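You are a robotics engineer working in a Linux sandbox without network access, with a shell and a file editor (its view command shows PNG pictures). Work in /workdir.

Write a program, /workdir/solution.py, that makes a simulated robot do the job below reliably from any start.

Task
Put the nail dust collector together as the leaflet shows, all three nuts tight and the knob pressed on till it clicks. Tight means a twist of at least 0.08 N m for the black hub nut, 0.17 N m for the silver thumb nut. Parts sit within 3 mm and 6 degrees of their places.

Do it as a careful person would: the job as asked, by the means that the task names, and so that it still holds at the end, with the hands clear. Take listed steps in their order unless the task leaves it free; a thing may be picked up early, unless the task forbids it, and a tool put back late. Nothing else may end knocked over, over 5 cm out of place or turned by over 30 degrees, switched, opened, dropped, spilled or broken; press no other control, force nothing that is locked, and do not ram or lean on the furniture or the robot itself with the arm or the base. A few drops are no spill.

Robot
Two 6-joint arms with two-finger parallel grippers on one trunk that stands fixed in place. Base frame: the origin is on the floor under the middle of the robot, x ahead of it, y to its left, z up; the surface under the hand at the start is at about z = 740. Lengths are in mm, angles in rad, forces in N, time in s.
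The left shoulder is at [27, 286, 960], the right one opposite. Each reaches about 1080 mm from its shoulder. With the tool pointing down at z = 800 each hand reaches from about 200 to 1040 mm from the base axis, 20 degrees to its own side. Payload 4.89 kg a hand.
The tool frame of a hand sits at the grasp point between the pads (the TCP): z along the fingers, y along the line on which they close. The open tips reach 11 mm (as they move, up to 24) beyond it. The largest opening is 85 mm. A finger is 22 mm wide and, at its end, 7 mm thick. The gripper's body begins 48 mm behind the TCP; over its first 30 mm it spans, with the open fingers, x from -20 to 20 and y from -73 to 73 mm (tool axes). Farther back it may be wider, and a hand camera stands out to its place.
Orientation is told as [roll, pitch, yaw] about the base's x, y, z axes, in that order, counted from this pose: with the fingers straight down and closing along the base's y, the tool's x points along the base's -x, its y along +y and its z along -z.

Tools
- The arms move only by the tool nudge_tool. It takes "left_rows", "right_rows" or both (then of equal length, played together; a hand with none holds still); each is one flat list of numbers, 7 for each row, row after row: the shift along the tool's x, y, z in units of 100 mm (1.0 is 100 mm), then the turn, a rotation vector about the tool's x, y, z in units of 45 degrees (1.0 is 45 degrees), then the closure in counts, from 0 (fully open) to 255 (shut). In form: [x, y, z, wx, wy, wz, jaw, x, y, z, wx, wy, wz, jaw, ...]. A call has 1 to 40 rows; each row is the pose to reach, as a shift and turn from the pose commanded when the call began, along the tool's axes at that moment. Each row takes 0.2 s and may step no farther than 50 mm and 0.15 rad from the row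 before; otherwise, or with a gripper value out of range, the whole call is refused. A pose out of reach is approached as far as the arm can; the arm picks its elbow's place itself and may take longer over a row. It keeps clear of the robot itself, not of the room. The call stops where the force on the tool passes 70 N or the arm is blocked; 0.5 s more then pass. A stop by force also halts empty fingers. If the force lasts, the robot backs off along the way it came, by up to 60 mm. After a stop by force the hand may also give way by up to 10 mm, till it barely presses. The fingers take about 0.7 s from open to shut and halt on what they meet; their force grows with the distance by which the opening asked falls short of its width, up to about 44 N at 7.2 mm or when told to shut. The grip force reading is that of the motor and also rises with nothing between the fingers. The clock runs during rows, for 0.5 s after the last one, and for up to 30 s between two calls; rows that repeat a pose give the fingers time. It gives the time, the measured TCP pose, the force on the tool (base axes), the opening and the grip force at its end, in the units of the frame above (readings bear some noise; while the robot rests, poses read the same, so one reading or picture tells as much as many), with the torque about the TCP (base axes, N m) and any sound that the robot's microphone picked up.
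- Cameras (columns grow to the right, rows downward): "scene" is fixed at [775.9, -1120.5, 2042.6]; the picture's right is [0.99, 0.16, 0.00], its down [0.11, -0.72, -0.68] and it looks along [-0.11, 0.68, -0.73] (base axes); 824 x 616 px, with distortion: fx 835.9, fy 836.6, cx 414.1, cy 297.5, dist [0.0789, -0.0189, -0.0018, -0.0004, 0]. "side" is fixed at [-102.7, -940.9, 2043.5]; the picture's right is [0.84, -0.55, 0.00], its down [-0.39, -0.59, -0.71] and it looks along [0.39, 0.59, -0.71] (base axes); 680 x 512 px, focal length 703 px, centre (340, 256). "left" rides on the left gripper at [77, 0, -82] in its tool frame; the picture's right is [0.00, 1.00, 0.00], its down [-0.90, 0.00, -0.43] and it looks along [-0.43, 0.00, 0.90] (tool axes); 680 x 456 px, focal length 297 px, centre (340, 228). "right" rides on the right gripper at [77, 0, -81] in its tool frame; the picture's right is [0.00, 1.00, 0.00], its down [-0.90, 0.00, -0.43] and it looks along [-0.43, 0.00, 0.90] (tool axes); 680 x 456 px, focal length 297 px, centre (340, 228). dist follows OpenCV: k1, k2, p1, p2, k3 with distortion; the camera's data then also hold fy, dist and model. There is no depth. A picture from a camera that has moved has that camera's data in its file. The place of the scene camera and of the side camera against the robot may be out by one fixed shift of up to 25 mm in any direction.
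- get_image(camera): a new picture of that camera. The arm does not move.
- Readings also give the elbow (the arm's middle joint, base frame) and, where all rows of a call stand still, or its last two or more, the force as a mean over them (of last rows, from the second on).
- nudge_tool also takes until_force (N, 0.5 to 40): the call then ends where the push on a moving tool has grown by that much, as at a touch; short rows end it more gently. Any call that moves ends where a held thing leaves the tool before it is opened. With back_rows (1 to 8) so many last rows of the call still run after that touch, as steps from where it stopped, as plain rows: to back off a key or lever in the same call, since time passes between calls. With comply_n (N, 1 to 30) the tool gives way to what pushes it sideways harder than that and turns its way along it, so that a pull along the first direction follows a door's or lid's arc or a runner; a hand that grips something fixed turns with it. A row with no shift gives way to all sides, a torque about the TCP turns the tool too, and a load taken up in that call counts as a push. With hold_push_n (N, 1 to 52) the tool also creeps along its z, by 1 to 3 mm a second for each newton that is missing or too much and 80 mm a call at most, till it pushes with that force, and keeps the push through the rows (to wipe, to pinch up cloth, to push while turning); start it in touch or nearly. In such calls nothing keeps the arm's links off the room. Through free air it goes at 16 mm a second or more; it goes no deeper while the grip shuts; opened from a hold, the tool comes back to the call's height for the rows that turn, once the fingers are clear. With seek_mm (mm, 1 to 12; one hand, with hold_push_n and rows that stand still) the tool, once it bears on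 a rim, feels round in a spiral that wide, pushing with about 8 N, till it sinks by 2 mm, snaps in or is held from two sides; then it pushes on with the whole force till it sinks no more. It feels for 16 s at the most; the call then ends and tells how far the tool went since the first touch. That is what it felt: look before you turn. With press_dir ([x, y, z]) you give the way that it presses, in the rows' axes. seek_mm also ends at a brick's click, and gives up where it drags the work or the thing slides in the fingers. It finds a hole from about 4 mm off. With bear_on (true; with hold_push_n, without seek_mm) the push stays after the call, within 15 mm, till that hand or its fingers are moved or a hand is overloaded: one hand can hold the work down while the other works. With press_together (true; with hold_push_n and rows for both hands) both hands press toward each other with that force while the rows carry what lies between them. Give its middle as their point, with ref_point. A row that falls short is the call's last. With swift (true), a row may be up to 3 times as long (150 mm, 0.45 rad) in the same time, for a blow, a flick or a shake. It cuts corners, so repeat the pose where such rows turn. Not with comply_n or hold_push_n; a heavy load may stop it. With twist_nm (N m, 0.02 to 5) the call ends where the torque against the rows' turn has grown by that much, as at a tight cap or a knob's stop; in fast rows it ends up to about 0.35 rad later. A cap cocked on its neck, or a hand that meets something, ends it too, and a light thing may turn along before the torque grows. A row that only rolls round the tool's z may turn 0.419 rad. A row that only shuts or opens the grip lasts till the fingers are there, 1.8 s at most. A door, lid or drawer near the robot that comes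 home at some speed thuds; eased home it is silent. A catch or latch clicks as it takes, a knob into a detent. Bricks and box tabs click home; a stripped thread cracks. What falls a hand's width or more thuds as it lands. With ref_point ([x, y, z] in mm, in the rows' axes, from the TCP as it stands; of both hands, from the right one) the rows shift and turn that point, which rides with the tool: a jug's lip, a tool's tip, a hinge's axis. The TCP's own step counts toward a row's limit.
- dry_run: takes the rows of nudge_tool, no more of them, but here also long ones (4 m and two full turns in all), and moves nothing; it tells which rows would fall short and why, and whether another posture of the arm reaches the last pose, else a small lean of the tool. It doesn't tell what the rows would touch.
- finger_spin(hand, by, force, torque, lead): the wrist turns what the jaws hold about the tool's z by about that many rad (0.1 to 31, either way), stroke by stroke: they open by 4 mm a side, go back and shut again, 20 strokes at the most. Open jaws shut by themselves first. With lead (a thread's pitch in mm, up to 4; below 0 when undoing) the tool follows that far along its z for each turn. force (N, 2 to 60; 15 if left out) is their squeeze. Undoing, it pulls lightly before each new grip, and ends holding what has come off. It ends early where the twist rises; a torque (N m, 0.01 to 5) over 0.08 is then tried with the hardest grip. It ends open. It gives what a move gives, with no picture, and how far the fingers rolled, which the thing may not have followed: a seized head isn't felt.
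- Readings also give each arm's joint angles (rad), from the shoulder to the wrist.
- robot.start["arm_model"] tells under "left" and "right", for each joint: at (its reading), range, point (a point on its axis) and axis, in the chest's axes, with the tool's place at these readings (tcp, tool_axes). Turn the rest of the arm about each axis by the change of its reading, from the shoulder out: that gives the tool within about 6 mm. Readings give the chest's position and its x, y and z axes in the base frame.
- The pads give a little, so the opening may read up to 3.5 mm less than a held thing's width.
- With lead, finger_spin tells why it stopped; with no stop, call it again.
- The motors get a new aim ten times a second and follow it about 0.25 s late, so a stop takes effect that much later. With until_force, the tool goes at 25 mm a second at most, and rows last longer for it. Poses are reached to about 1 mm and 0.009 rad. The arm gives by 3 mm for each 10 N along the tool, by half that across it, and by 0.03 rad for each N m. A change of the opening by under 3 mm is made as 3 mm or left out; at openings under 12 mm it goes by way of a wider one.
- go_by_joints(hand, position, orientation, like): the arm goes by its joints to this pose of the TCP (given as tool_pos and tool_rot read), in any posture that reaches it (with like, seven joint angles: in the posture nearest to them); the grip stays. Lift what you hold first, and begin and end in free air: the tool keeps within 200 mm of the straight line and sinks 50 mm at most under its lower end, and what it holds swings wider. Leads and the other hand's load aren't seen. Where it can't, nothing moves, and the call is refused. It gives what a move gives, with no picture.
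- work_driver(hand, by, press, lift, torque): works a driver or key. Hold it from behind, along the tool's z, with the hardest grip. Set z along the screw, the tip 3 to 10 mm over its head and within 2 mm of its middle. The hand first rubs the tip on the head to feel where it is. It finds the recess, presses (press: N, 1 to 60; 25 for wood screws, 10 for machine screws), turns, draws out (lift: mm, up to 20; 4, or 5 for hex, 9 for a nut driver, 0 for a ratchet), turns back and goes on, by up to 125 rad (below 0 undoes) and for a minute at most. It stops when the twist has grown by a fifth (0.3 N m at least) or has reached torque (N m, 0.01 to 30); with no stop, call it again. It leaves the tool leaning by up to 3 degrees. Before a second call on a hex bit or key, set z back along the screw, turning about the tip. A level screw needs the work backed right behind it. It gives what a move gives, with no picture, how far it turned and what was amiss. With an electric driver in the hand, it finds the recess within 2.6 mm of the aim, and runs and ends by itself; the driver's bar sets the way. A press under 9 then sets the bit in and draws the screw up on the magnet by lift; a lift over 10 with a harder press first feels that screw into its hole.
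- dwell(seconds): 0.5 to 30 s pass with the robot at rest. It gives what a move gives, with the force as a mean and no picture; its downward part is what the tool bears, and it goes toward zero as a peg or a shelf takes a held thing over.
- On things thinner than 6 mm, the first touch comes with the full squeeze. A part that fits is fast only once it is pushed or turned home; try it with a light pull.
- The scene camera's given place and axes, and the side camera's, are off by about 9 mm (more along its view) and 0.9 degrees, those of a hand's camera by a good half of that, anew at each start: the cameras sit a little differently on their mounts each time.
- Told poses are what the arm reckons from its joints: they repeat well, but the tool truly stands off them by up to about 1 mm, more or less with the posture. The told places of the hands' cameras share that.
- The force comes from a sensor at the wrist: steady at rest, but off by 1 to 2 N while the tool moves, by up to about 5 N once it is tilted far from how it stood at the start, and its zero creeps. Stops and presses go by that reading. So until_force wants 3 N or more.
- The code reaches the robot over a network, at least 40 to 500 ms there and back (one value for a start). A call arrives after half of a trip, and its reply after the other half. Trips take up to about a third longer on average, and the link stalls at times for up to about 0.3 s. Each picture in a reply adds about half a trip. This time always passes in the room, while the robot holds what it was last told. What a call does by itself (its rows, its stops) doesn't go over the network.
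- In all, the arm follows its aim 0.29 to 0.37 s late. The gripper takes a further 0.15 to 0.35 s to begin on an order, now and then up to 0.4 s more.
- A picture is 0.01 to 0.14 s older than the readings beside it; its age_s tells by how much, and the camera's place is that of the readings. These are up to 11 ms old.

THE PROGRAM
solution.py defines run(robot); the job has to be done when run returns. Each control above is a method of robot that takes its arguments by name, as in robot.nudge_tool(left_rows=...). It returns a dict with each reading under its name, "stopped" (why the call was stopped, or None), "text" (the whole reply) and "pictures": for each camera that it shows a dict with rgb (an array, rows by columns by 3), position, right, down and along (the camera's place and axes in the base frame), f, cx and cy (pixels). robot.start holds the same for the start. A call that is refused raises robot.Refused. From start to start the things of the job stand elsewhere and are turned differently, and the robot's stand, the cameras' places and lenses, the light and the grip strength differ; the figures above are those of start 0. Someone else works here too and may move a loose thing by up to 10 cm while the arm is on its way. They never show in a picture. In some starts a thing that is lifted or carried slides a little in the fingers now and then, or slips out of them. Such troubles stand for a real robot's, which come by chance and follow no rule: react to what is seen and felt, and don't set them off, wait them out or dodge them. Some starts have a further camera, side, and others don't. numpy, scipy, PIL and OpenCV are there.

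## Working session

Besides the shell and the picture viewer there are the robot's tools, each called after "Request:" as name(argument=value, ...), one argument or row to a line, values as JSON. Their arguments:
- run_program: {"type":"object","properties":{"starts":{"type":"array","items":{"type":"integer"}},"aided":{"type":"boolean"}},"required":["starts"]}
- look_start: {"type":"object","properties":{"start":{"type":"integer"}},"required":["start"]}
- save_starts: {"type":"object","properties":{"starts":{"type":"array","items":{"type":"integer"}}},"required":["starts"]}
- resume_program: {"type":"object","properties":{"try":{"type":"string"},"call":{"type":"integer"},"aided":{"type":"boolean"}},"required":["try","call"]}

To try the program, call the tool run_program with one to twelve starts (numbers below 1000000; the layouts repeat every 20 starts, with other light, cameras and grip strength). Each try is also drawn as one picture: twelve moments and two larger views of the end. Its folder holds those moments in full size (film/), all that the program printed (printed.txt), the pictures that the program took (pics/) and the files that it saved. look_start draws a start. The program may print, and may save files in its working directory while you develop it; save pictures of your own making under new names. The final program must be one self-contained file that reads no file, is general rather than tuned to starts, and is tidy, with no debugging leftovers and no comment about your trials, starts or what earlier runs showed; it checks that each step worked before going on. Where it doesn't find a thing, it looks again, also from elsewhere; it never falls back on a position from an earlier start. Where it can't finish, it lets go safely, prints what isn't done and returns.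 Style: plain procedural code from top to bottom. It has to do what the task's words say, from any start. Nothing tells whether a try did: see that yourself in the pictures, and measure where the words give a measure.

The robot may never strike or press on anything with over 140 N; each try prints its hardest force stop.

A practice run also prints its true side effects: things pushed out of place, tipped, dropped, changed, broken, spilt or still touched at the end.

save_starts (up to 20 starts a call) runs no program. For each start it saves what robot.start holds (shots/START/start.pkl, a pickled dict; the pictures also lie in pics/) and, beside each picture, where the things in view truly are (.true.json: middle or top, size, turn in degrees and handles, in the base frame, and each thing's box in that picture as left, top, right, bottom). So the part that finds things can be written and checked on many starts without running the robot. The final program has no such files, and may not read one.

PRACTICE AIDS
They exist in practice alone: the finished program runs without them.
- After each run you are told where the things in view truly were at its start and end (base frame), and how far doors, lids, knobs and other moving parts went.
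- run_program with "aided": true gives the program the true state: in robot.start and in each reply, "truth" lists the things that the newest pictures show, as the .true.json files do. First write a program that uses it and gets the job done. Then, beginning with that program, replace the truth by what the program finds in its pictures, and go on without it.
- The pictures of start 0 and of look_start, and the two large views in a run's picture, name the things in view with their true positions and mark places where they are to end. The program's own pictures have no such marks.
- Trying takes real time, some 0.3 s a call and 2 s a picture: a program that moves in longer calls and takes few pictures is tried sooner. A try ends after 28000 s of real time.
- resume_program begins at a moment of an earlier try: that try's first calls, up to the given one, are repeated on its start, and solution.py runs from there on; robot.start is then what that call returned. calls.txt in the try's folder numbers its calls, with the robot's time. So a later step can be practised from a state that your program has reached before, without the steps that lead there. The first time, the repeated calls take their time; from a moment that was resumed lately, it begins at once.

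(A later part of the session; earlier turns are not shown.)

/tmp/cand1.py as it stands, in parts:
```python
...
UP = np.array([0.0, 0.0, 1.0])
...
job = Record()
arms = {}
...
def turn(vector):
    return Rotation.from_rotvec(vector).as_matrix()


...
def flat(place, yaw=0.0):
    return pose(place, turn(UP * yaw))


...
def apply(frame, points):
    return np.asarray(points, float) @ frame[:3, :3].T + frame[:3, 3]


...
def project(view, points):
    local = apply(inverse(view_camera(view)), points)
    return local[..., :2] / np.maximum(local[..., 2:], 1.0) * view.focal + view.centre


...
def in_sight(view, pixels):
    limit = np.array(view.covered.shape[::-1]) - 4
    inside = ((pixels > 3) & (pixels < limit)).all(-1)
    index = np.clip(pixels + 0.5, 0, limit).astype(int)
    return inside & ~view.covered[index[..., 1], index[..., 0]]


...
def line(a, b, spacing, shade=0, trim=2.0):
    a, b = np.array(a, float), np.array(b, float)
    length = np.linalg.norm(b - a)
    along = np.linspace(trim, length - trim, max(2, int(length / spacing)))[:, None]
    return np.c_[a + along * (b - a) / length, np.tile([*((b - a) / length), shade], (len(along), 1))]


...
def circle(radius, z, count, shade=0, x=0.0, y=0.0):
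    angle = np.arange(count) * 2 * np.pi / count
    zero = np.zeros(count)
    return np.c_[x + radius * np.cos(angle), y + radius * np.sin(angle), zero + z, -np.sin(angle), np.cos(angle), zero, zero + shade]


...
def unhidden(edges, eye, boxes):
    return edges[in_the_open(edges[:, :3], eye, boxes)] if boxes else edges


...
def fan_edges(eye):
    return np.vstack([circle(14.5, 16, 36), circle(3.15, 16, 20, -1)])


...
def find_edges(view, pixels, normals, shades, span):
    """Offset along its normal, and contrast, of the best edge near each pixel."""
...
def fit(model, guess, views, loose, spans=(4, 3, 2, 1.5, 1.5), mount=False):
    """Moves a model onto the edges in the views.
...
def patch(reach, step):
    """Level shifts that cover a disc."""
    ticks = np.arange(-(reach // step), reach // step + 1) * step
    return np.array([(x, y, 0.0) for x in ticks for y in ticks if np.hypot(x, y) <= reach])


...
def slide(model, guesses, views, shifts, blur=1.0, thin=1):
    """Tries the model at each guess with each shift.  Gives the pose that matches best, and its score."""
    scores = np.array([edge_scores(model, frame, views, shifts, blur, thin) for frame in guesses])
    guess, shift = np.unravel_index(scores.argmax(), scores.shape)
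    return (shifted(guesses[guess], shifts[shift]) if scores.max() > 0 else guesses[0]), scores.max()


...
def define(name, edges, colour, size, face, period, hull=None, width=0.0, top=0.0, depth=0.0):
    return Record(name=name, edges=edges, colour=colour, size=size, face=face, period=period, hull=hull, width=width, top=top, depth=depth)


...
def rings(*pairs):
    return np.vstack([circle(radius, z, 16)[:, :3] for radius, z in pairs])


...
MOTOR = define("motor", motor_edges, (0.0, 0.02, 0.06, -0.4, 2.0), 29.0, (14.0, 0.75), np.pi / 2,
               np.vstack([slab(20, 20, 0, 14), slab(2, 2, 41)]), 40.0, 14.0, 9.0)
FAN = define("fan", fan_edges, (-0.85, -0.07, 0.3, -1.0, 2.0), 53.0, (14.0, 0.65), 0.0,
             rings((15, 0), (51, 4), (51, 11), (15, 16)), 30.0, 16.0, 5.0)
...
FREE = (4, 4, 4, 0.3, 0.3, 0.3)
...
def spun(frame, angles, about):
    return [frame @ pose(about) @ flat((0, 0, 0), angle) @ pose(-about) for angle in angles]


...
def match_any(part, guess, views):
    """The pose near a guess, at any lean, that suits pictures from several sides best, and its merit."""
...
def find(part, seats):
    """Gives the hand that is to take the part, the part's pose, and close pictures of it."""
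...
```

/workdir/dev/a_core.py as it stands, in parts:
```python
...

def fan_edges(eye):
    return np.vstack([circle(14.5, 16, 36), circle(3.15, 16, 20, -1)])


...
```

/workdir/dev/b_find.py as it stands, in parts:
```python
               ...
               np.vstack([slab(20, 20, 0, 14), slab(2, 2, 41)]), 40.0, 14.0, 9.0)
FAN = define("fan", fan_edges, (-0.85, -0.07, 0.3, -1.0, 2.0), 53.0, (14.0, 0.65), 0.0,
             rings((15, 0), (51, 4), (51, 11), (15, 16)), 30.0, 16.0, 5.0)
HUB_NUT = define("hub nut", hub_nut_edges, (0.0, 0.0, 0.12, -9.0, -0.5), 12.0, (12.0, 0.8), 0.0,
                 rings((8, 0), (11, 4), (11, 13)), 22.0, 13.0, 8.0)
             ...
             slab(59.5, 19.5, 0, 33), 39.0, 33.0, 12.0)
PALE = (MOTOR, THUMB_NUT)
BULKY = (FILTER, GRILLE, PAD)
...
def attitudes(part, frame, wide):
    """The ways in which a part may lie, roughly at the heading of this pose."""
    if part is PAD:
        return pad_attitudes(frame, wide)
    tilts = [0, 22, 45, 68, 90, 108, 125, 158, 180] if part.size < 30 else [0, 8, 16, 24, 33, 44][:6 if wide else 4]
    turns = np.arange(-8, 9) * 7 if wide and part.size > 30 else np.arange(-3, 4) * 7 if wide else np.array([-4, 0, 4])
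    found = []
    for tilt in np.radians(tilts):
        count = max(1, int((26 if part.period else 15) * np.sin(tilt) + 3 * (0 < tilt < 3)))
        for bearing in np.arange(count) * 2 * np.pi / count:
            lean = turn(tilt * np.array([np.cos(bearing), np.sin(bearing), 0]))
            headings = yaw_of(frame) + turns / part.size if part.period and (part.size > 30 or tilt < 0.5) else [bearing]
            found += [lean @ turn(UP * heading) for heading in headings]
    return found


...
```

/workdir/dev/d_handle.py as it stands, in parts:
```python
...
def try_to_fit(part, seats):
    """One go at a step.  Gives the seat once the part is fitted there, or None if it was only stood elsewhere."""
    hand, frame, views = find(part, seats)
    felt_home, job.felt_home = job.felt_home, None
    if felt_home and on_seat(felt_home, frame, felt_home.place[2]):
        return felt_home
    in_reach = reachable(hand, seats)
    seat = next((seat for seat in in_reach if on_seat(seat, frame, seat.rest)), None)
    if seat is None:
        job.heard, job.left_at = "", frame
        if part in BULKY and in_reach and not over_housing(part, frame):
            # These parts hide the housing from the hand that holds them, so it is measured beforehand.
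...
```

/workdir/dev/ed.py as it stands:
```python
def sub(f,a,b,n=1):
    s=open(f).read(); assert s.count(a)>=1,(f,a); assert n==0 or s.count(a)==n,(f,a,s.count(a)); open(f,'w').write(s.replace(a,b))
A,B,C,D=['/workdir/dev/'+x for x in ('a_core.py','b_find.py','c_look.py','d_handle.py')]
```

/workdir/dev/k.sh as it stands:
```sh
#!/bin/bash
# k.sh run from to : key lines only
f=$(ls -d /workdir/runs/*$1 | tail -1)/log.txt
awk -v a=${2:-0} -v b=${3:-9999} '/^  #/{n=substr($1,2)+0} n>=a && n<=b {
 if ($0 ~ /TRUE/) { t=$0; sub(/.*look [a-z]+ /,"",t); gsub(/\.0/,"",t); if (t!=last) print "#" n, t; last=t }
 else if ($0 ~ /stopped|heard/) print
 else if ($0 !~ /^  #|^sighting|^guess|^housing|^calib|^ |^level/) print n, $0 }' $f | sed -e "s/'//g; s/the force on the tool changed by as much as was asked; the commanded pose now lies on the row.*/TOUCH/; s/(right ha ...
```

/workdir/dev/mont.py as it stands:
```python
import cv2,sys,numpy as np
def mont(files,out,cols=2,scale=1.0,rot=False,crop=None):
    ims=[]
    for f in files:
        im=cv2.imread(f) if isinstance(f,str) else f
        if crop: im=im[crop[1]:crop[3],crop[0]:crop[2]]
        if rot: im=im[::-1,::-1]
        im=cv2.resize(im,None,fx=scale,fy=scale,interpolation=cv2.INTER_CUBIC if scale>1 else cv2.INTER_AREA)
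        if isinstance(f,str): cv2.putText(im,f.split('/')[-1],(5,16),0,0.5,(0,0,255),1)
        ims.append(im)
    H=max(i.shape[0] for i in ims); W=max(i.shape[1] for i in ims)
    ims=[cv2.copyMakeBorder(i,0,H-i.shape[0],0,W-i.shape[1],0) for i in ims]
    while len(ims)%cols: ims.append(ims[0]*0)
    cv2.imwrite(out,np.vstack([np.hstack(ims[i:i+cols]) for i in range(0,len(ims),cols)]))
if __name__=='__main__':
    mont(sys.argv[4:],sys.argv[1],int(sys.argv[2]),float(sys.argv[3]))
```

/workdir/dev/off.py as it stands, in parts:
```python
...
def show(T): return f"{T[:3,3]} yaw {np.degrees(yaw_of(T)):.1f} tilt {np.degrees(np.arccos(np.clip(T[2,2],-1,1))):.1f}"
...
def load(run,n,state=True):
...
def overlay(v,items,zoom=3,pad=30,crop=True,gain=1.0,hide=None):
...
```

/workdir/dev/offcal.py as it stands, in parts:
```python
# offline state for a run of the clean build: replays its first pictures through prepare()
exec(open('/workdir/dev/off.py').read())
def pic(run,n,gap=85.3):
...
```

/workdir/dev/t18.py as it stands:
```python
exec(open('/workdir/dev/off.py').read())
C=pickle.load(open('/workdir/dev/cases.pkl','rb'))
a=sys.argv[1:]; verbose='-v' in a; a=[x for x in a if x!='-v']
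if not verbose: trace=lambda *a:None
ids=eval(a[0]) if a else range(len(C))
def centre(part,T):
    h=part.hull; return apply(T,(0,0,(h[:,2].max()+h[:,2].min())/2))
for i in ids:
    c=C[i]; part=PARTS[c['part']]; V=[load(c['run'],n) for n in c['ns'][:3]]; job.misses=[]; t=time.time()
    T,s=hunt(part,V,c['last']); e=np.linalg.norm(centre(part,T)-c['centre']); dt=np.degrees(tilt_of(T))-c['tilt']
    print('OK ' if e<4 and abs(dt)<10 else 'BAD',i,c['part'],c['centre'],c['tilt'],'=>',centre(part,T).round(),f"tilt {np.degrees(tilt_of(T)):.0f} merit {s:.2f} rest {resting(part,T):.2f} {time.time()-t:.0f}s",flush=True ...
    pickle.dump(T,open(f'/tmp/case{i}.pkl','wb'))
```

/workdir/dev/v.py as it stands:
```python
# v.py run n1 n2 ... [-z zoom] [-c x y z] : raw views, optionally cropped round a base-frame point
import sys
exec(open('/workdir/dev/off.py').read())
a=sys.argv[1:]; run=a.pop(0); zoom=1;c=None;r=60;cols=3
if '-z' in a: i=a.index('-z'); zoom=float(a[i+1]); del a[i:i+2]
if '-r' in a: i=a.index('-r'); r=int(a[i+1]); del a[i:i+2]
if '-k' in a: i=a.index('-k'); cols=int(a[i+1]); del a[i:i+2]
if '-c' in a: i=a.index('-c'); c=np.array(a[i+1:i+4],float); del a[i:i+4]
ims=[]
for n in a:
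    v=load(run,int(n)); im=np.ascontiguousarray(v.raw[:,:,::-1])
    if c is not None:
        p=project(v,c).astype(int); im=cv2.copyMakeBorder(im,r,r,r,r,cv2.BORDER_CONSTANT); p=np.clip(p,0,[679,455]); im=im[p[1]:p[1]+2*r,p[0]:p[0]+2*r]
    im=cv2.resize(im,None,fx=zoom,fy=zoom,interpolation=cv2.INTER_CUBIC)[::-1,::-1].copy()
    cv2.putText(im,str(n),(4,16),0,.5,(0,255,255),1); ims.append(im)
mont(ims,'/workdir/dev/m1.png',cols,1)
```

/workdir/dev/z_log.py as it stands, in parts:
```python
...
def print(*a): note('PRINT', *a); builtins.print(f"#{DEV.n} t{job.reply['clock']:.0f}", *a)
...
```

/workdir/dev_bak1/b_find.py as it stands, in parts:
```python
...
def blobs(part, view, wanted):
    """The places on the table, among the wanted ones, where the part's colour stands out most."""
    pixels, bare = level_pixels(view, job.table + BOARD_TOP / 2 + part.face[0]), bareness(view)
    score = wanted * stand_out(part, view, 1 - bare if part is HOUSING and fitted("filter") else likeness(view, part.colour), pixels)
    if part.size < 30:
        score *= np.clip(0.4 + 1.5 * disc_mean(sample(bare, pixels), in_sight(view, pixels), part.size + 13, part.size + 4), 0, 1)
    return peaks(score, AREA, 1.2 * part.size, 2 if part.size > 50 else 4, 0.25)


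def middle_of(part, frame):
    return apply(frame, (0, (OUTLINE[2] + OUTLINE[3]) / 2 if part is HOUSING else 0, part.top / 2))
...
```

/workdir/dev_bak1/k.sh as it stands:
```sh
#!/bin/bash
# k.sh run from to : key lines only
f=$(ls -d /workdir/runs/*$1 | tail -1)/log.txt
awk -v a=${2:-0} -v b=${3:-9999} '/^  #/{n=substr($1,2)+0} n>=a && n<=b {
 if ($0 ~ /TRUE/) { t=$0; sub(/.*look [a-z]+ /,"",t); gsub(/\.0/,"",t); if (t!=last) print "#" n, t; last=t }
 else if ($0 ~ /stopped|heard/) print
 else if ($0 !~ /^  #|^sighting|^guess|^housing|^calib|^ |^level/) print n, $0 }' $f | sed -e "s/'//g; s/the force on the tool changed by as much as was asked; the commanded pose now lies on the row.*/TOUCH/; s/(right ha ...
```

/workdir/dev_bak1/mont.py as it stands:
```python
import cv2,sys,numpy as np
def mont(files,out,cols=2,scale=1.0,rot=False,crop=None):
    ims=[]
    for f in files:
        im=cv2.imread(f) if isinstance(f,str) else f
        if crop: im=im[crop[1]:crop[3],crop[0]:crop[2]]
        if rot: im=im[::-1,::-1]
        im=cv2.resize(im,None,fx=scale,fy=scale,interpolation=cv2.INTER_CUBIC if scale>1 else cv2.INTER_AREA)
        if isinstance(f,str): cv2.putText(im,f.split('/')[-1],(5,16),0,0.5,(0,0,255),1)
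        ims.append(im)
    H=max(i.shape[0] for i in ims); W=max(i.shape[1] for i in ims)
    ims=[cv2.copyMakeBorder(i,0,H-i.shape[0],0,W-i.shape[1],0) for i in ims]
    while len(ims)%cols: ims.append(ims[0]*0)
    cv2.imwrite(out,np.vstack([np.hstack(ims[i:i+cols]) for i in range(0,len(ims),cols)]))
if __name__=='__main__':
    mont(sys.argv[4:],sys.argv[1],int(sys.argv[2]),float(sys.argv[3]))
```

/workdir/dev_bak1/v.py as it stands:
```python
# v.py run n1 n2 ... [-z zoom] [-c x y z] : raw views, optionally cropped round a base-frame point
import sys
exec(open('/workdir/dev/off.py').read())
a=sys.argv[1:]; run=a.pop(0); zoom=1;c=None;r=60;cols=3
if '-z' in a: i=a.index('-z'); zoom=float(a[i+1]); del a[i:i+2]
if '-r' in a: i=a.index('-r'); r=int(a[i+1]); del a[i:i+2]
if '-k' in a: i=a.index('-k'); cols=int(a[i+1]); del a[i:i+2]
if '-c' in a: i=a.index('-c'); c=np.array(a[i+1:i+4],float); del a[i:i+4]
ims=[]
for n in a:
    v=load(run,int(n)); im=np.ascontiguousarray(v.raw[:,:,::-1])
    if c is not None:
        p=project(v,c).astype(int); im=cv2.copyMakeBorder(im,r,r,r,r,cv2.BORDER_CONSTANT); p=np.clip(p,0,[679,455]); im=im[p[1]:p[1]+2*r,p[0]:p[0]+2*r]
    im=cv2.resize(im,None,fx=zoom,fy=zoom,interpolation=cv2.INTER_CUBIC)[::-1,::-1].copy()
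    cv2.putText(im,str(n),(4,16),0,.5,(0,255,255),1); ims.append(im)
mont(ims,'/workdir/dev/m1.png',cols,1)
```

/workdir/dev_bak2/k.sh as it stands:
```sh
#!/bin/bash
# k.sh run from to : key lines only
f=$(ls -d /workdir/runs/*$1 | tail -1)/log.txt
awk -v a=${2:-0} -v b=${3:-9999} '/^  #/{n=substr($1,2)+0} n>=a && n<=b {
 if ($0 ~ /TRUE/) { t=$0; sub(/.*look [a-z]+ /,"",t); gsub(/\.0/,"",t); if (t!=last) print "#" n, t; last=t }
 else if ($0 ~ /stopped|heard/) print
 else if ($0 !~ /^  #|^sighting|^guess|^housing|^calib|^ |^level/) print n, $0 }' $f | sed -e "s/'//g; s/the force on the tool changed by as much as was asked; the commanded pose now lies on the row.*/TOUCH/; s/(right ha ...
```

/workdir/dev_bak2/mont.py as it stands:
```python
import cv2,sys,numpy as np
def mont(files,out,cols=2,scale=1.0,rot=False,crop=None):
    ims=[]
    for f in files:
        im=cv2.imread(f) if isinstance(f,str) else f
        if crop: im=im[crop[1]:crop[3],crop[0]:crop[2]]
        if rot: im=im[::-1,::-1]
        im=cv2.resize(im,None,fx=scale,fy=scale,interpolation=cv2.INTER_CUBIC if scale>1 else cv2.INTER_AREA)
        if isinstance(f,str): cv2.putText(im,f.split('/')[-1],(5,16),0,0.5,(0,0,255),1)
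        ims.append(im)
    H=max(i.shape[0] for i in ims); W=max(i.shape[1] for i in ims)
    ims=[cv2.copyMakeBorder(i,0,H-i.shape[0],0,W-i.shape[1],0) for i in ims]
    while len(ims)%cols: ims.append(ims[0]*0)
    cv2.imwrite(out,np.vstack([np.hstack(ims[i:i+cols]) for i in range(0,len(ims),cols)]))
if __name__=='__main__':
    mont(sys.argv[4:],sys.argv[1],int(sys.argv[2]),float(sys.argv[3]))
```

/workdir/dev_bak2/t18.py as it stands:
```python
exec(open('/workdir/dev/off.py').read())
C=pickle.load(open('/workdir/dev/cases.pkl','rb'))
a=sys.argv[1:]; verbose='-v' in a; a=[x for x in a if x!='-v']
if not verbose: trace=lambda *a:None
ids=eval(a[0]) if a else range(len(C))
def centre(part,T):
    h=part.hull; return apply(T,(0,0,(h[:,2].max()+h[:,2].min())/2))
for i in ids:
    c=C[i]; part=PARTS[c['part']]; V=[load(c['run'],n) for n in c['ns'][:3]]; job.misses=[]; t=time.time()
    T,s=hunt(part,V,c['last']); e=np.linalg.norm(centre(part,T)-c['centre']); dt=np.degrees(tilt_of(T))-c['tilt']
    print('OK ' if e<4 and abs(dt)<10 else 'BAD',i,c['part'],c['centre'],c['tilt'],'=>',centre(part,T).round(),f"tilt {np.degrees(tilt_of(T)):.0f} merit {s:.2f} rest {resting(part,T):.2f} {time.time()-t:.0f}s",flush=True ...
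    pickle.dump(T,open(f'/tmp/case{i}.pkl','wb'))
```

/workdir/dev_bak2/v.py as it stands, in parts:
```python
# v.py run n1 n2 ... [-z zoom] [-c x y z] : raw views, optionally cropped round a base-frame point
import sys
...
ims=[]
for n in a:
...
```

View /workdir/dev/m1.png

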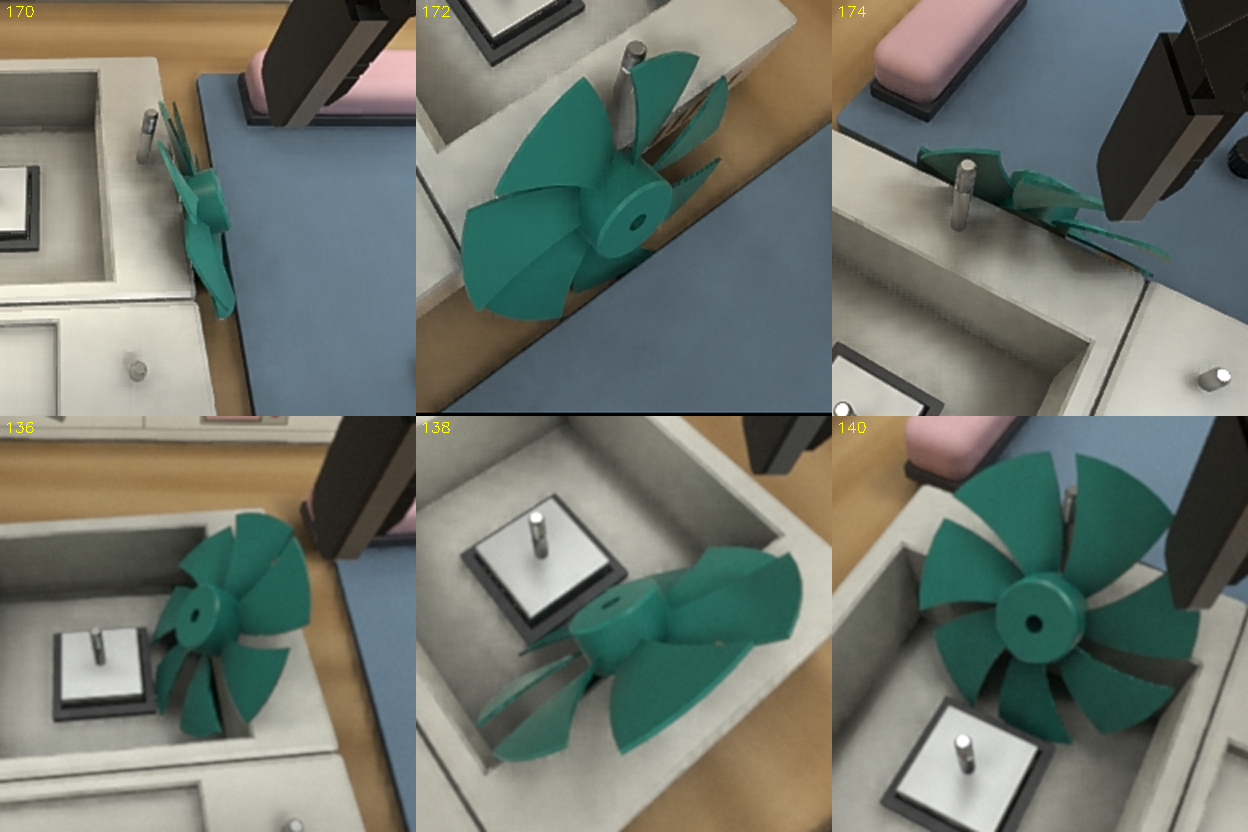

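```bash
cd /workdir && cat /tmp/t18a.txt /tmp/t18b.txt | sort -k2 -n | tail -10; grep -n "STEP\|look" runs/013_start1026/log.txt | awk '/STEP fan/{f=1} f' | head -24 | cut -c1-120
```

```text
BAD 90 thumb nut [ 647. -260.  755.] 180 => [ 782. -318.  755.] tilt 2 merit 0.78 rest 1.00 13s
OK  91 thumb nut [ 733. -253.  755.] 180 => [ 732. -254.  755.] tilt 176 merit 0.74 rest 1.00 21s
OK  93 grille [564. 246. 757.] 0 => [564. 245. 758.] tilt 0 merit 0.87 rest 1.00 56s
BAD 95 thumb nut [ -700. -1834.    13.] 90 => [835. -91. 751.] tilt 40 merit 0.45 rest 1.00 32s
BAD 97 thumb nut [707. -59. 747.] 180 => [833. -87. 755.] tilt 40 merit 0.53 rest 1.00 21s
OK  99 knob [513. 375. 748.] 180 => [511. 375. 751.] tilt 180 merit 0.92 rest 1.00 2s
OK  101 pad [698. 165. 803.] 0 => [697. 165. 804.] tilt 0 merit 0.70 rest 1.00 55s
OK  103 knob [584. -13. 802.] 0 => [584. -13. 803.] tilt 1 merit 0.90 rest 1.00 10s
OK  105 knob [328.  70. 748.] 180 => [328.  70. 750.] tilt 178 merit 0.89 rest 1.00 6s
OK  107 knob [467.  87. 748.] 0 => [467.  87. 747.] tilt 0 merit 0.88 rest 1.00 7s
177:STEP fan 117
180:  #119 look right TRUE [732.0, -247.0, 756.0] yaw -177.0 tilt 0
183:  #121 look right TRUE [732.0, -247.0, 756.0] yaw -177.0 tilt 0
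185:  #123 look right TRUE [732.0, -247.0, 756.0] yaw -177.0 tilt 0
192:  #127 look right TRUE [732.0, -247.0, 756.0] yaw -177.0 tilt 0
204:  #136 look right TRUE [722.0, -89.0, 795.0] yaw 139.0 tilt 57
207:  #138 look right TRUE [722.0, -89.0, 795.0] yaw 139.0 tilt 57
209:  #140 look right TRUE [722.0, -89.0, 795.0] yaw 139.0 tilt 57
214:  #142 look right TRUE [722.0, -89.0, 795.0] yaw 139.0 tilt 57
216:  #144 look right TRUE [722.0, -89.0, 795.0] yaw 139.0 tilt 57
219:  #146 look right TRUE [722.0, -89.0, 795.0] yaw 139.0 tilt 57
221:  #148 look right TRUE [722.0, -89.0, 795.0] yaw 139.0 tilt 57
228:  #152 look right TRUE [721.0, -90.0, 795.0] yaw 140.0 tilt 57
239:  #162 look right TRUE [501.0, -148.0, 748.0] yaw -149.0 tilt 0
242:  #164 look right TRUE [501.0, -148.0, 748.0] yaw -149.0 tilt 0
244:  #166 look right TRUE [501.0, -148.0, 748.0] yaw -149.0 tilt 0
252:  #170 look right TRUE [501.0, -148.0, 748.0] yaw -149.0 tilt 0
264:  #179 look right TRUE [649.0, -74.0, 803.0] yaw -164.0 tilt 5
266:  #181 look right TRUE [649.0, -74.0, 803.0] yaw -164.0 tilt 5
268:  #183 look right TRUE [649.0, -74.0, 803.0] yaw -164.0 tilt 5
273:  #185 look right TRUE [649.0, -74.0, 803.0] yaw -164.0 tilt 5
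275:  #187 look right TRUE [649.0, -74.0, 803.0] yaw -164.0 tilt 5
278:  #189 look right TRUE [649.0, -74.0, 803.0] yaw -164.0 tilt 5
280:  #191 look right TRUE [649.0, -74.0, 803.0] yaw -164.0 tilt 5
```

```bash
cd /workdir && python3 dev/v.py 013_start1026 162 164 166 119 121 123 -c 501 -148 748 -r 100 -z 2.1 && cp dev/m1.png dev/m2.png && python3 dev/v.py 013_start1026 162 164 166 -c 501 -148 748 -r 100 -z 2.1 && cp dev/m1.png dev/m2.png && python3 dev/v.py 013_start1026 183 185 187 -c 649 -74 803 -r 140 -z 1.5 && python3 - <<'EOF'
import cv2,numpy as np
a=cv2.imread('/workdir/dev/m2.png');b=cv2.imread('/workdir/dev/m1.png'); cv2.imwrite('/workdir/dev/m1.png',np.vstack([a,b]))
EOF
```

```text
(no output)
```

View /workdir/dev/m1.png

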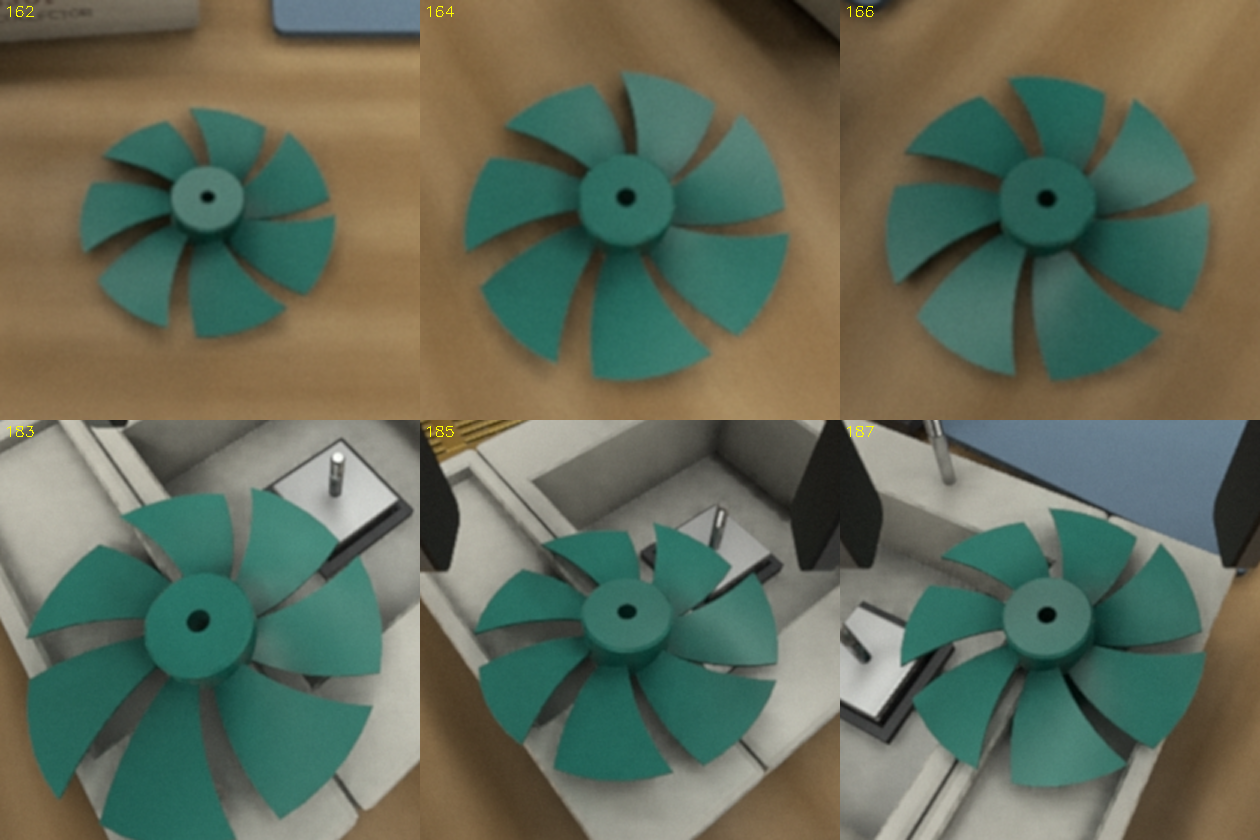

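```bash
cd /workdir && cat > dev/t40.py <<'EOF'
exec(open('/workdir/dev/off.py').read())
trace=lambda *a:None
def blades(p,n=7,m=7):
    R,a1,a2,w0,w1,b2,za0,za1,zb0,zb1=p
    t=np.linspace(0.08,0.97,n); out=[]
    def P(t,s):
        r=15+(R-15)*t; A=a1*t+a2*t*t; B=w0+w1*t+b2*t*t
        ang=A+(B-A)*s; z=(za0+(za1-za0)*t)*(1-s)+(zb0+(zb1-zb0)*t)*s
        return np.c_[r*np.cos(ang),r*np.sin(ang),z]
    s=np.linspace(0.06,0.94,m); one=np.ones(m)
    pts=np.vstack([P(t,0*t),P(one,s),P(t,0*t+1)]); nxt=np.vstack([P(t+.01,0*t),P(one,s+.01),P(t-.01,0*t+1)])
    tan=(nxt-pts)/np.linalg.norm(nxt-pts,axis=1,keepdims=True)
    return np.vstack([np.c_[pts@turn(UP*k*2*np.pi/7).T,tan@turn(UP*k*2*np.pi/7).T,np.zeros(len(pts))] for k in range(7)])
sets=[('013_start1026',(162,164,166),(501,-148,740)),('013_start1026',(119,121,123),(732,-247,748)),('013_start1026',(179,181,183,185,187,189,191),(649,-74,795))]
S=[]
for run,ns,c in sets:
    V=[load(run,n) for n in ns]; T,s=match_any(FAN,flat(c),V); print(show(T),s)
    if c[2]<760: T=flat(T[:3,3])
    S.append([V,T,dict(arms['right'].__dict__),job.housing])
best=None
for sign in (1,-1):
  for a1 in (-.3,0,.3):
    p=np.array([50,a1,0,.7,a1,0,7+4*sign,7+4*sign,7-4*sign,7-4*sign]); m=lambda e:blades(p)
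    V,T=S[0][:2]; T2,s=slide(m,spun(T,np.arange(0,.9,.03),np.zeros(3)),V,patch(1,1),1.5); print(sign,a1,s)
    if best is None or s>best[0]: best=s,p
p=best[1]
for it,span in enumerate((6,5,4,3,3,2,2,1.5,1.5,1.5)):
    m=lambda e:np.vstack([blades(p),fan_edges(e)])
    obs=[]
    for st in S:
        V,T=st[:2]
        if it==0: T,_=slide(m,spun(T,np.arange(0,.9,.03),np.zeros(3)),V,patch(1,1),1.5)
        T,s=fit(m,T,V,(1,1,.3,.003,.003,.3) if T[2,3]<760 else FREE,(span,)); st[1]=T
        for v in V:
            E=blades(p); px=project(v,apply(T,E[:,:3])); tg=project(v,apply(T,E[:,:3]+.1*E[:,3:6]))-px; nr=np.c_[-tg[:,1],tg[:,0]]/np.linalg.norm(tg,axis=1)[:,None]
            k=in_sight(v,px); o,c=find_edges(v,px,nr,E[:,6],span); obs.append((v,T,px+o[:,None]*nr,nr,k&(c>12)))
        print(f'{s:.2f}',end=' ')
    f=lambda q:np.concatenate([((project(v,apply(T,blades(q)[:,:3]))-px)*nr).sum(1)[k] for v,T,px,nr,k in obs])
    p=least_squares(f,p,loss='cauchy',f_scale=span/3).x; print(p.round(3).tolist(),np.median(abs(f(p))))
mont([overlay(v,[(m,st[1])],3,10) for st in S[::2] for v in st[0][:3]],'/workdir/dev/m1.png',3,1)
EOF
python3 dev/t40.py
```

```text
[ 501.87 -147.08  740.26] yaw -0.4 tilt 3.8 0.7854211926460266
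[ 731.86 -247.07  748.21] yaw -0.0 tilt 2.0 0.8809523582458496
[647.73 -74.48 796.31] yaw -103.5 tilt 4.8 0.7148821353912354
1 -0.3 0.19831565145298094
1 0 0.2877525859179052
1 0.3 0.30924422621985576
-1 -0.3 0.1881803566359646
-1 0 0.3208389778716445
-1 0.3 0.4326965927819109
0.48 0.53 0.36 [52.284, 0.356, -0.051, 0.748, 0.243, 0.015, 1.885, 2.34, 8.314, 8.122] 0.3788341129316789
0.88 0.91 0.70 [52.46, 0.364, -0.061, 0.752, 0.232, 0.023, 1.885, 2.104, 8.139, 7.76] 0.34519275022624124
0.88 0.92 0.74 [52.473, 0.369, -0.067, 0.751, 0.233, 0.023, 1.978, 1.958, 7.962, 7.655] 0.3336360458266652
0.89 0.92 0.74 [52.468, 0.373, -0.072, 0.751, 0.229, 0.025, 2.046, 1.859, 7.841, 7.594] 0.32748571956569317
0.89 0.92 0.75 [52.47, 0.373, -0.072, 0.751, 0.227, 0.028, 2.033, 1.801, 7.798, 7.517] 0.3236329166252457
0.90 0.92 0.76 [52.455, 0.375, -0.075, 0.751, 0.229, 0.025, 2.145, 1.742, 7.708, 7.502] 0.3147397832359532
0.89 0.92 0.76 [52.452, 0.375, -0.075, 0.75, 0.23, 0.025, 2.137, 1.703, 7.689, 7.452] 0.31739682473873576
0.89 0.92 0.76 [52.435, 0.377, -0.077, 0.75, 0.231, 0.023, 2.115, 1.668, 7.613, 7.468] 0.3069029672548699
0.89 0.93 0.76 [52.434, 0.376, -0.077, 0.749, 0.231, 0.023, 2.122, 1.639, 7.601, 7.446] 0.3108693952361306
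0.90 0.93 0.76 [52.434, 0.376, -0.077, 0.749, 0.232, 0.023, 2.079, 1.631, 7.57, 7.418] 0.30843089342872865
```

View /workdir/dev/m1.png

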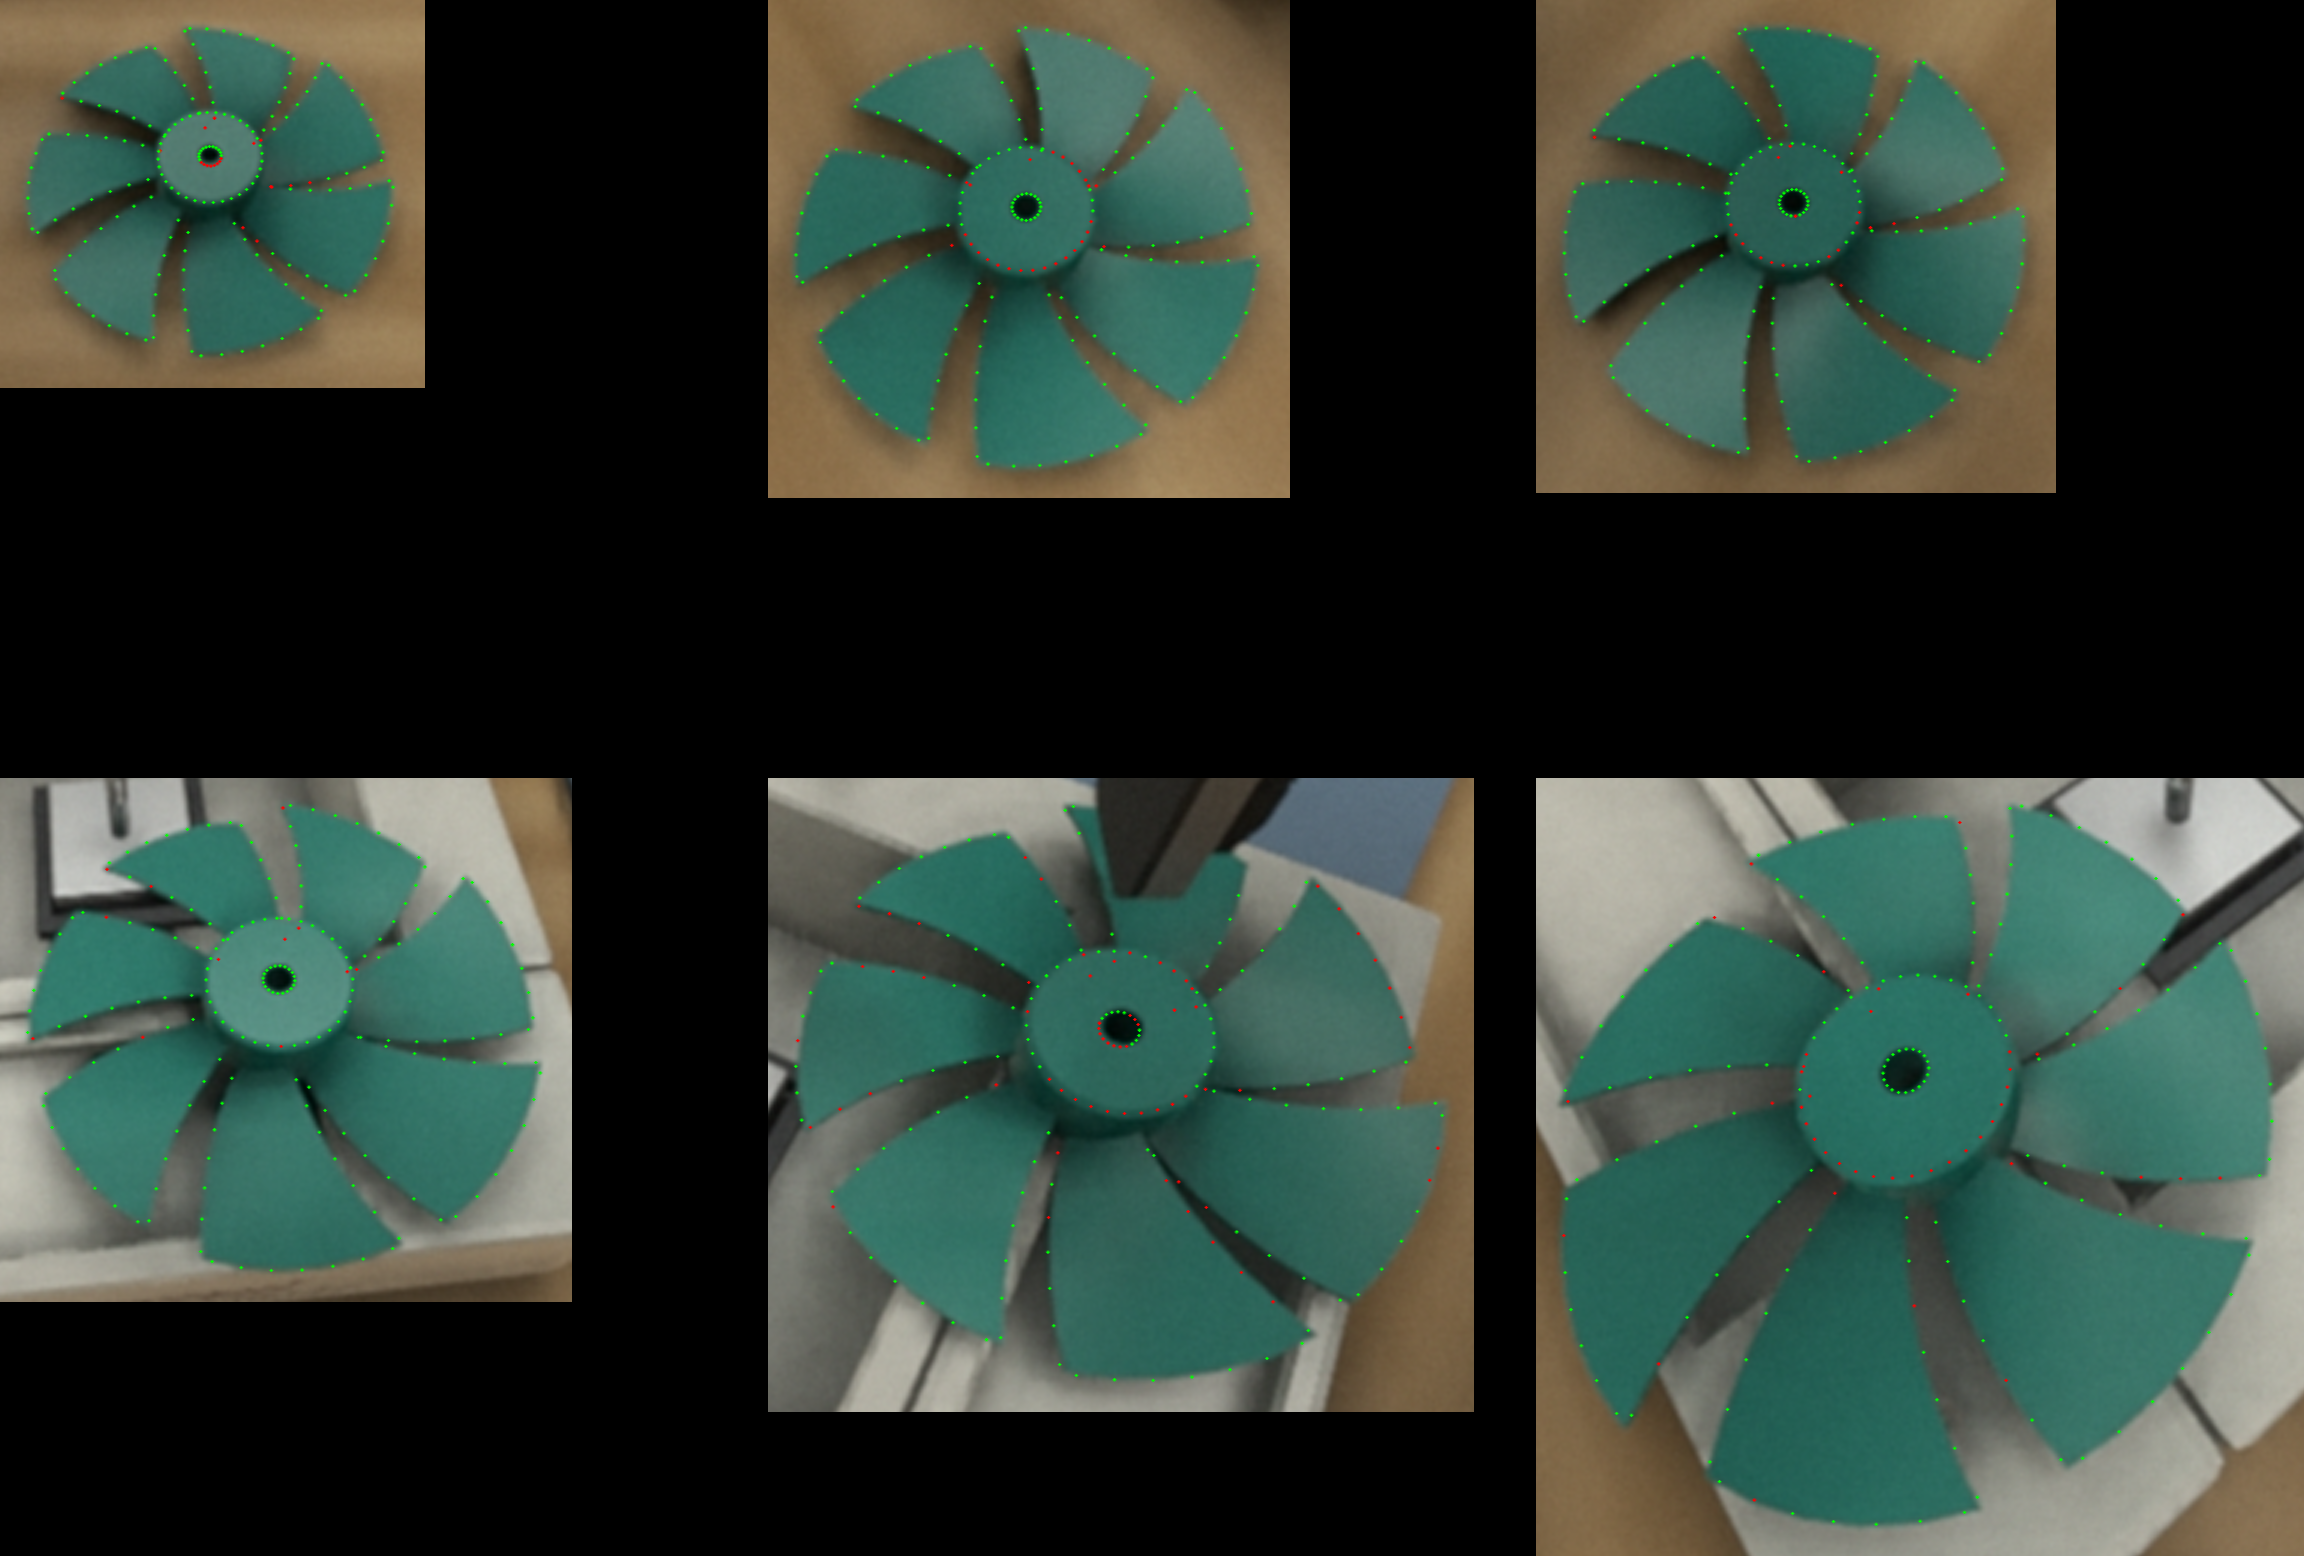

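```bash
cd /workdir && python3 - <<'EOF'
exec(open('/workdir/dev/ed.py').read())
sub(A,'''def fan_edges(eye):
    return np.vstack([circle(14.5, 16, 36), circle(3.15, 16, 20, -1)])
''','''def hub_edges(eye):
    return np.vstack([circle(14.5, 16, 36), circle(3.15, 16, 20, -1)])


def blade(heading):
    """The outline of one of the fan's swept blades."""
    corners = [(18, 0.03, 2), (29, 0.13, 2), (41, 0.225, 1.8), (52.4, 0.3, 1.6), (52.4, 0.535, 3.5), (52.4, 0.77, 5.5),
               (52.4, 1.0, 7.4), (41, 0.92, 7.5), (29, 0.84, 7.5), (18, 0.77, 7.6)]
    points = [(radius * np.cos(heading + angle), radius * np.sin(heading + angle), z) for radius, angle, z in corners]
    return np.vstack([line(a, b, 6, 0, 3) for a, b in zip(points, points[1:])])


BLADES = np.vstack([blade(k * 2 * np.pi / 7) for k in range(7)])


def fan_edges(eye):
    return np.vstack([hub_edges(eye)[:56 * int(eye[2] > 16)], unhidden(BLADES, eye, [(-13, 13, -13, 13, 0, 16)])])
''')
sub(B,'''FAN = define("fan", fan_edges, (-0.85, -0.07, 0.3, -1.0, 2.0), 53.0, (14.0, 0.65), 0.0,
             rings((15, 0), (51, 4), (51, 11), (15, 16)), 30.0, 16.0, 5.0)
''','''FAN = define("fan", hub_edges, (-0.85, -0.07, 0.3, -1.0, 2.0), 53.0, (14.0, 0.65), 0.0,
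             rings((15, 0), (52, 2), (52, 8), (15, 16)), 30.0, 16.0, 5.0)
''')
sub(B,'''PALE = (MOTOR''','''# The fan is handled as a round part, but is sought by its blades.
WHOLE_FAN = Record(**dict(vars(FAN), edges=fan_edges, period=2 * np.pi / 7))
PALE = (MOTOR''')
sub(B,'''    tilts = [0, 22, 45, 68, 90, 108, 125, 158, 180] if part.size < 30 else [0, 8, 16, 24, 33, 44][:6 if wide else 4]
    turns = np.arange(-8, 9) * 7 if wide and part.size > 30 else np.arange(-3, 4) * 7 if wide else np.array([-4, 0, 4])
''','''    if part.size < 30:
        tilts = [0, 22, 45, 68, 90, 108, 125, 158, 180]
    else:
        tilts = [0, 8, 16, 24] + [33, 44] * wide + [55, 66, 77] * (wide and part is WHOLE_FAN)
    turns = np.array([-4, 0, 4]) if not wide else 7 * (np.arange(-8, 9) if part.size > 100 else np.arange(-3, 4))
''')
sub(D,'''    hand, frame, views = find(part, seats)
''','''    hand, frame, views = find(WHOLE_FAN if part is FAN else part, seats)
''')
EOF
sed -i "s/part=PARTS\[c\['part'\]\];/part=PARTS[c['part']]; part=WHOLE_FAN if part is FAN else part;/" dev/t18.py
(python3 dev/t18.py "[57,2,6,7,47,50]" > /tmp/a.txt 2>&1 & python3 dev/t18.py "[66,60,61,67,74,75,76]" > /tmp/b.txt 2>&1 & wait); cat /tmp/a.txt /tmp/b.txt
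```

```text
OK  57 fan [735. -60. 788.] 65 => [735. -59. 790.] tilt 65 merit 0.65 rest 1.00 26s
OK  2 fan [637.  86. 770.] 0 => [637.  86. 771.] tilt 0 merit 0.88 rest 1.00 16s
OK  6 fan [756. 136. 802.] 43 => [755. 135. 802.] tilt 42 merit 0.73 rest 1.00 29s
OK  7 fan [771. 155. 782.] 36 => [771. 154. 782.] tilt 36 merit 0.86 rest 1.00 23s
OK  47 fan [ 733. -247.  756.] 0 => [ 735. -247.  757.] tilt 0 merit 0.95 rest 1.00 13s
OK  50 fan [693. -49. 756.] 0 => [691. -49. 756.] tilt 0 merit 0.94 rest 1.00 12s
OK  66 fan [722. -89. 795.] 57 => [721. -90. 797.] tilt 57 merit 0.75 rest 1.00 25s
OK  60 fan [676. -14. 800.] 5 => [677. -13. 801.] tilt 5 merit 0.87 rest 0.99 27s
OK  61 fan [669.  22. 770.] 0 => [670.  23. 771.] tilt 0 merit 0.89 rest 1.00 19s
OK  67 fan [649. -74. 803.] 5 => [648. -74. 805.] tilt 5 merit 0.87 rest 1.00 20s
OK  74 fan [681.  20. 789.] 26 => [682.  20. 790.] tilt 26 merit 0.88 rest 1.00 22s
OK  75 fan [551. -10. 748.] 0 => [550. -10. 748.] tilt 0 merit 0.96 rest 1.00 8s
OK  76 fan [546.  -9. 748.] 0 => [546.  -8. 748.] tilt 0 merit 0.95 rest 1.00 7s
```

```bash
cd /workdir && python3 - <<'EOF'
exec(open('/workdir/dev/ed.py').read())
sub(A,'''    return np.vstack([hub_edges(eye)[:56 * int(eye[2] > 16)], unhidden(BLADES, eye, [(-13, 13, -13, 13, 0, 16)])])''','''    return unhidden(np.vstack([hub_edges(eye), BLADES]), eye, [(-13, 13, -13, 13, 0, 16)])''')
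EOF
bash dev/k.sh 013_start2027 40 140 150 | head -50; python3 dev/v.py 013_start2027 48 50 52 54 56 58 -z 0.62
```

```text
41 DROP 6 of 10
43 PRINT filter: it slipped out of the fingers
#48 TRUE [841,244,800] yaw -89 tilt 29
52 first fit [765.26 172.53 792.82] yaw -86.2 tilt 1.9 0.19
52 hunt credit 0.86 [769.36 201.78 826.92] yaw 93.7 tilt 32.2 0.26
52 hunt credit 0.83 [807.87 136.51 802.98] yaw 78.9 tilt 42.8 0.27
64 three views [816.07 305.93 759.88] yaw -0.3 tilt 6.9 0.04
68 five views [824.56 301.17 759.61] yaw 2.3 tilt 15.3 0.04
82 first fit [764.37 172.11 794.45] yaw -85.5 tilt 1.1 0.17
82 hunt credit 0.80 [842.5 209.78 781.63] yaw -97.6 tilt 35.0 0.26
82 hunt credit 0.80 [859.09 234.18 784.97] yaw -68.9 tilt 31.9 0.34
102 three views [828.4 306.75 735.1] yaw 179.7 tilt 3.2 0.03
106 five views [815.01 301.71 753.4] yaw -177.7 tilt 0.0 0.03
114 three views [835.16 193.94 753.65] yaw 1.8 tilt 13.8 0.05
119 five views [817.97 202.79 753.77] yaw 2.0 tilt 0.6 0.04
135 first fit [764.18 172.86 794.39] yaw -86.1 tilt 0.1 0.18
135 hunt credit 0.83 [853.55 231.28 788.45] yaw -69.9 tilt 32.3 0.36
135 hunt credit 0.83 [815.77 262.71 802.14] yaw -67.9 tilt 35.9 0.44
139 three views [815.75 263.48 802.02] yaw -67.7 tilt 36.0 0.25
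```

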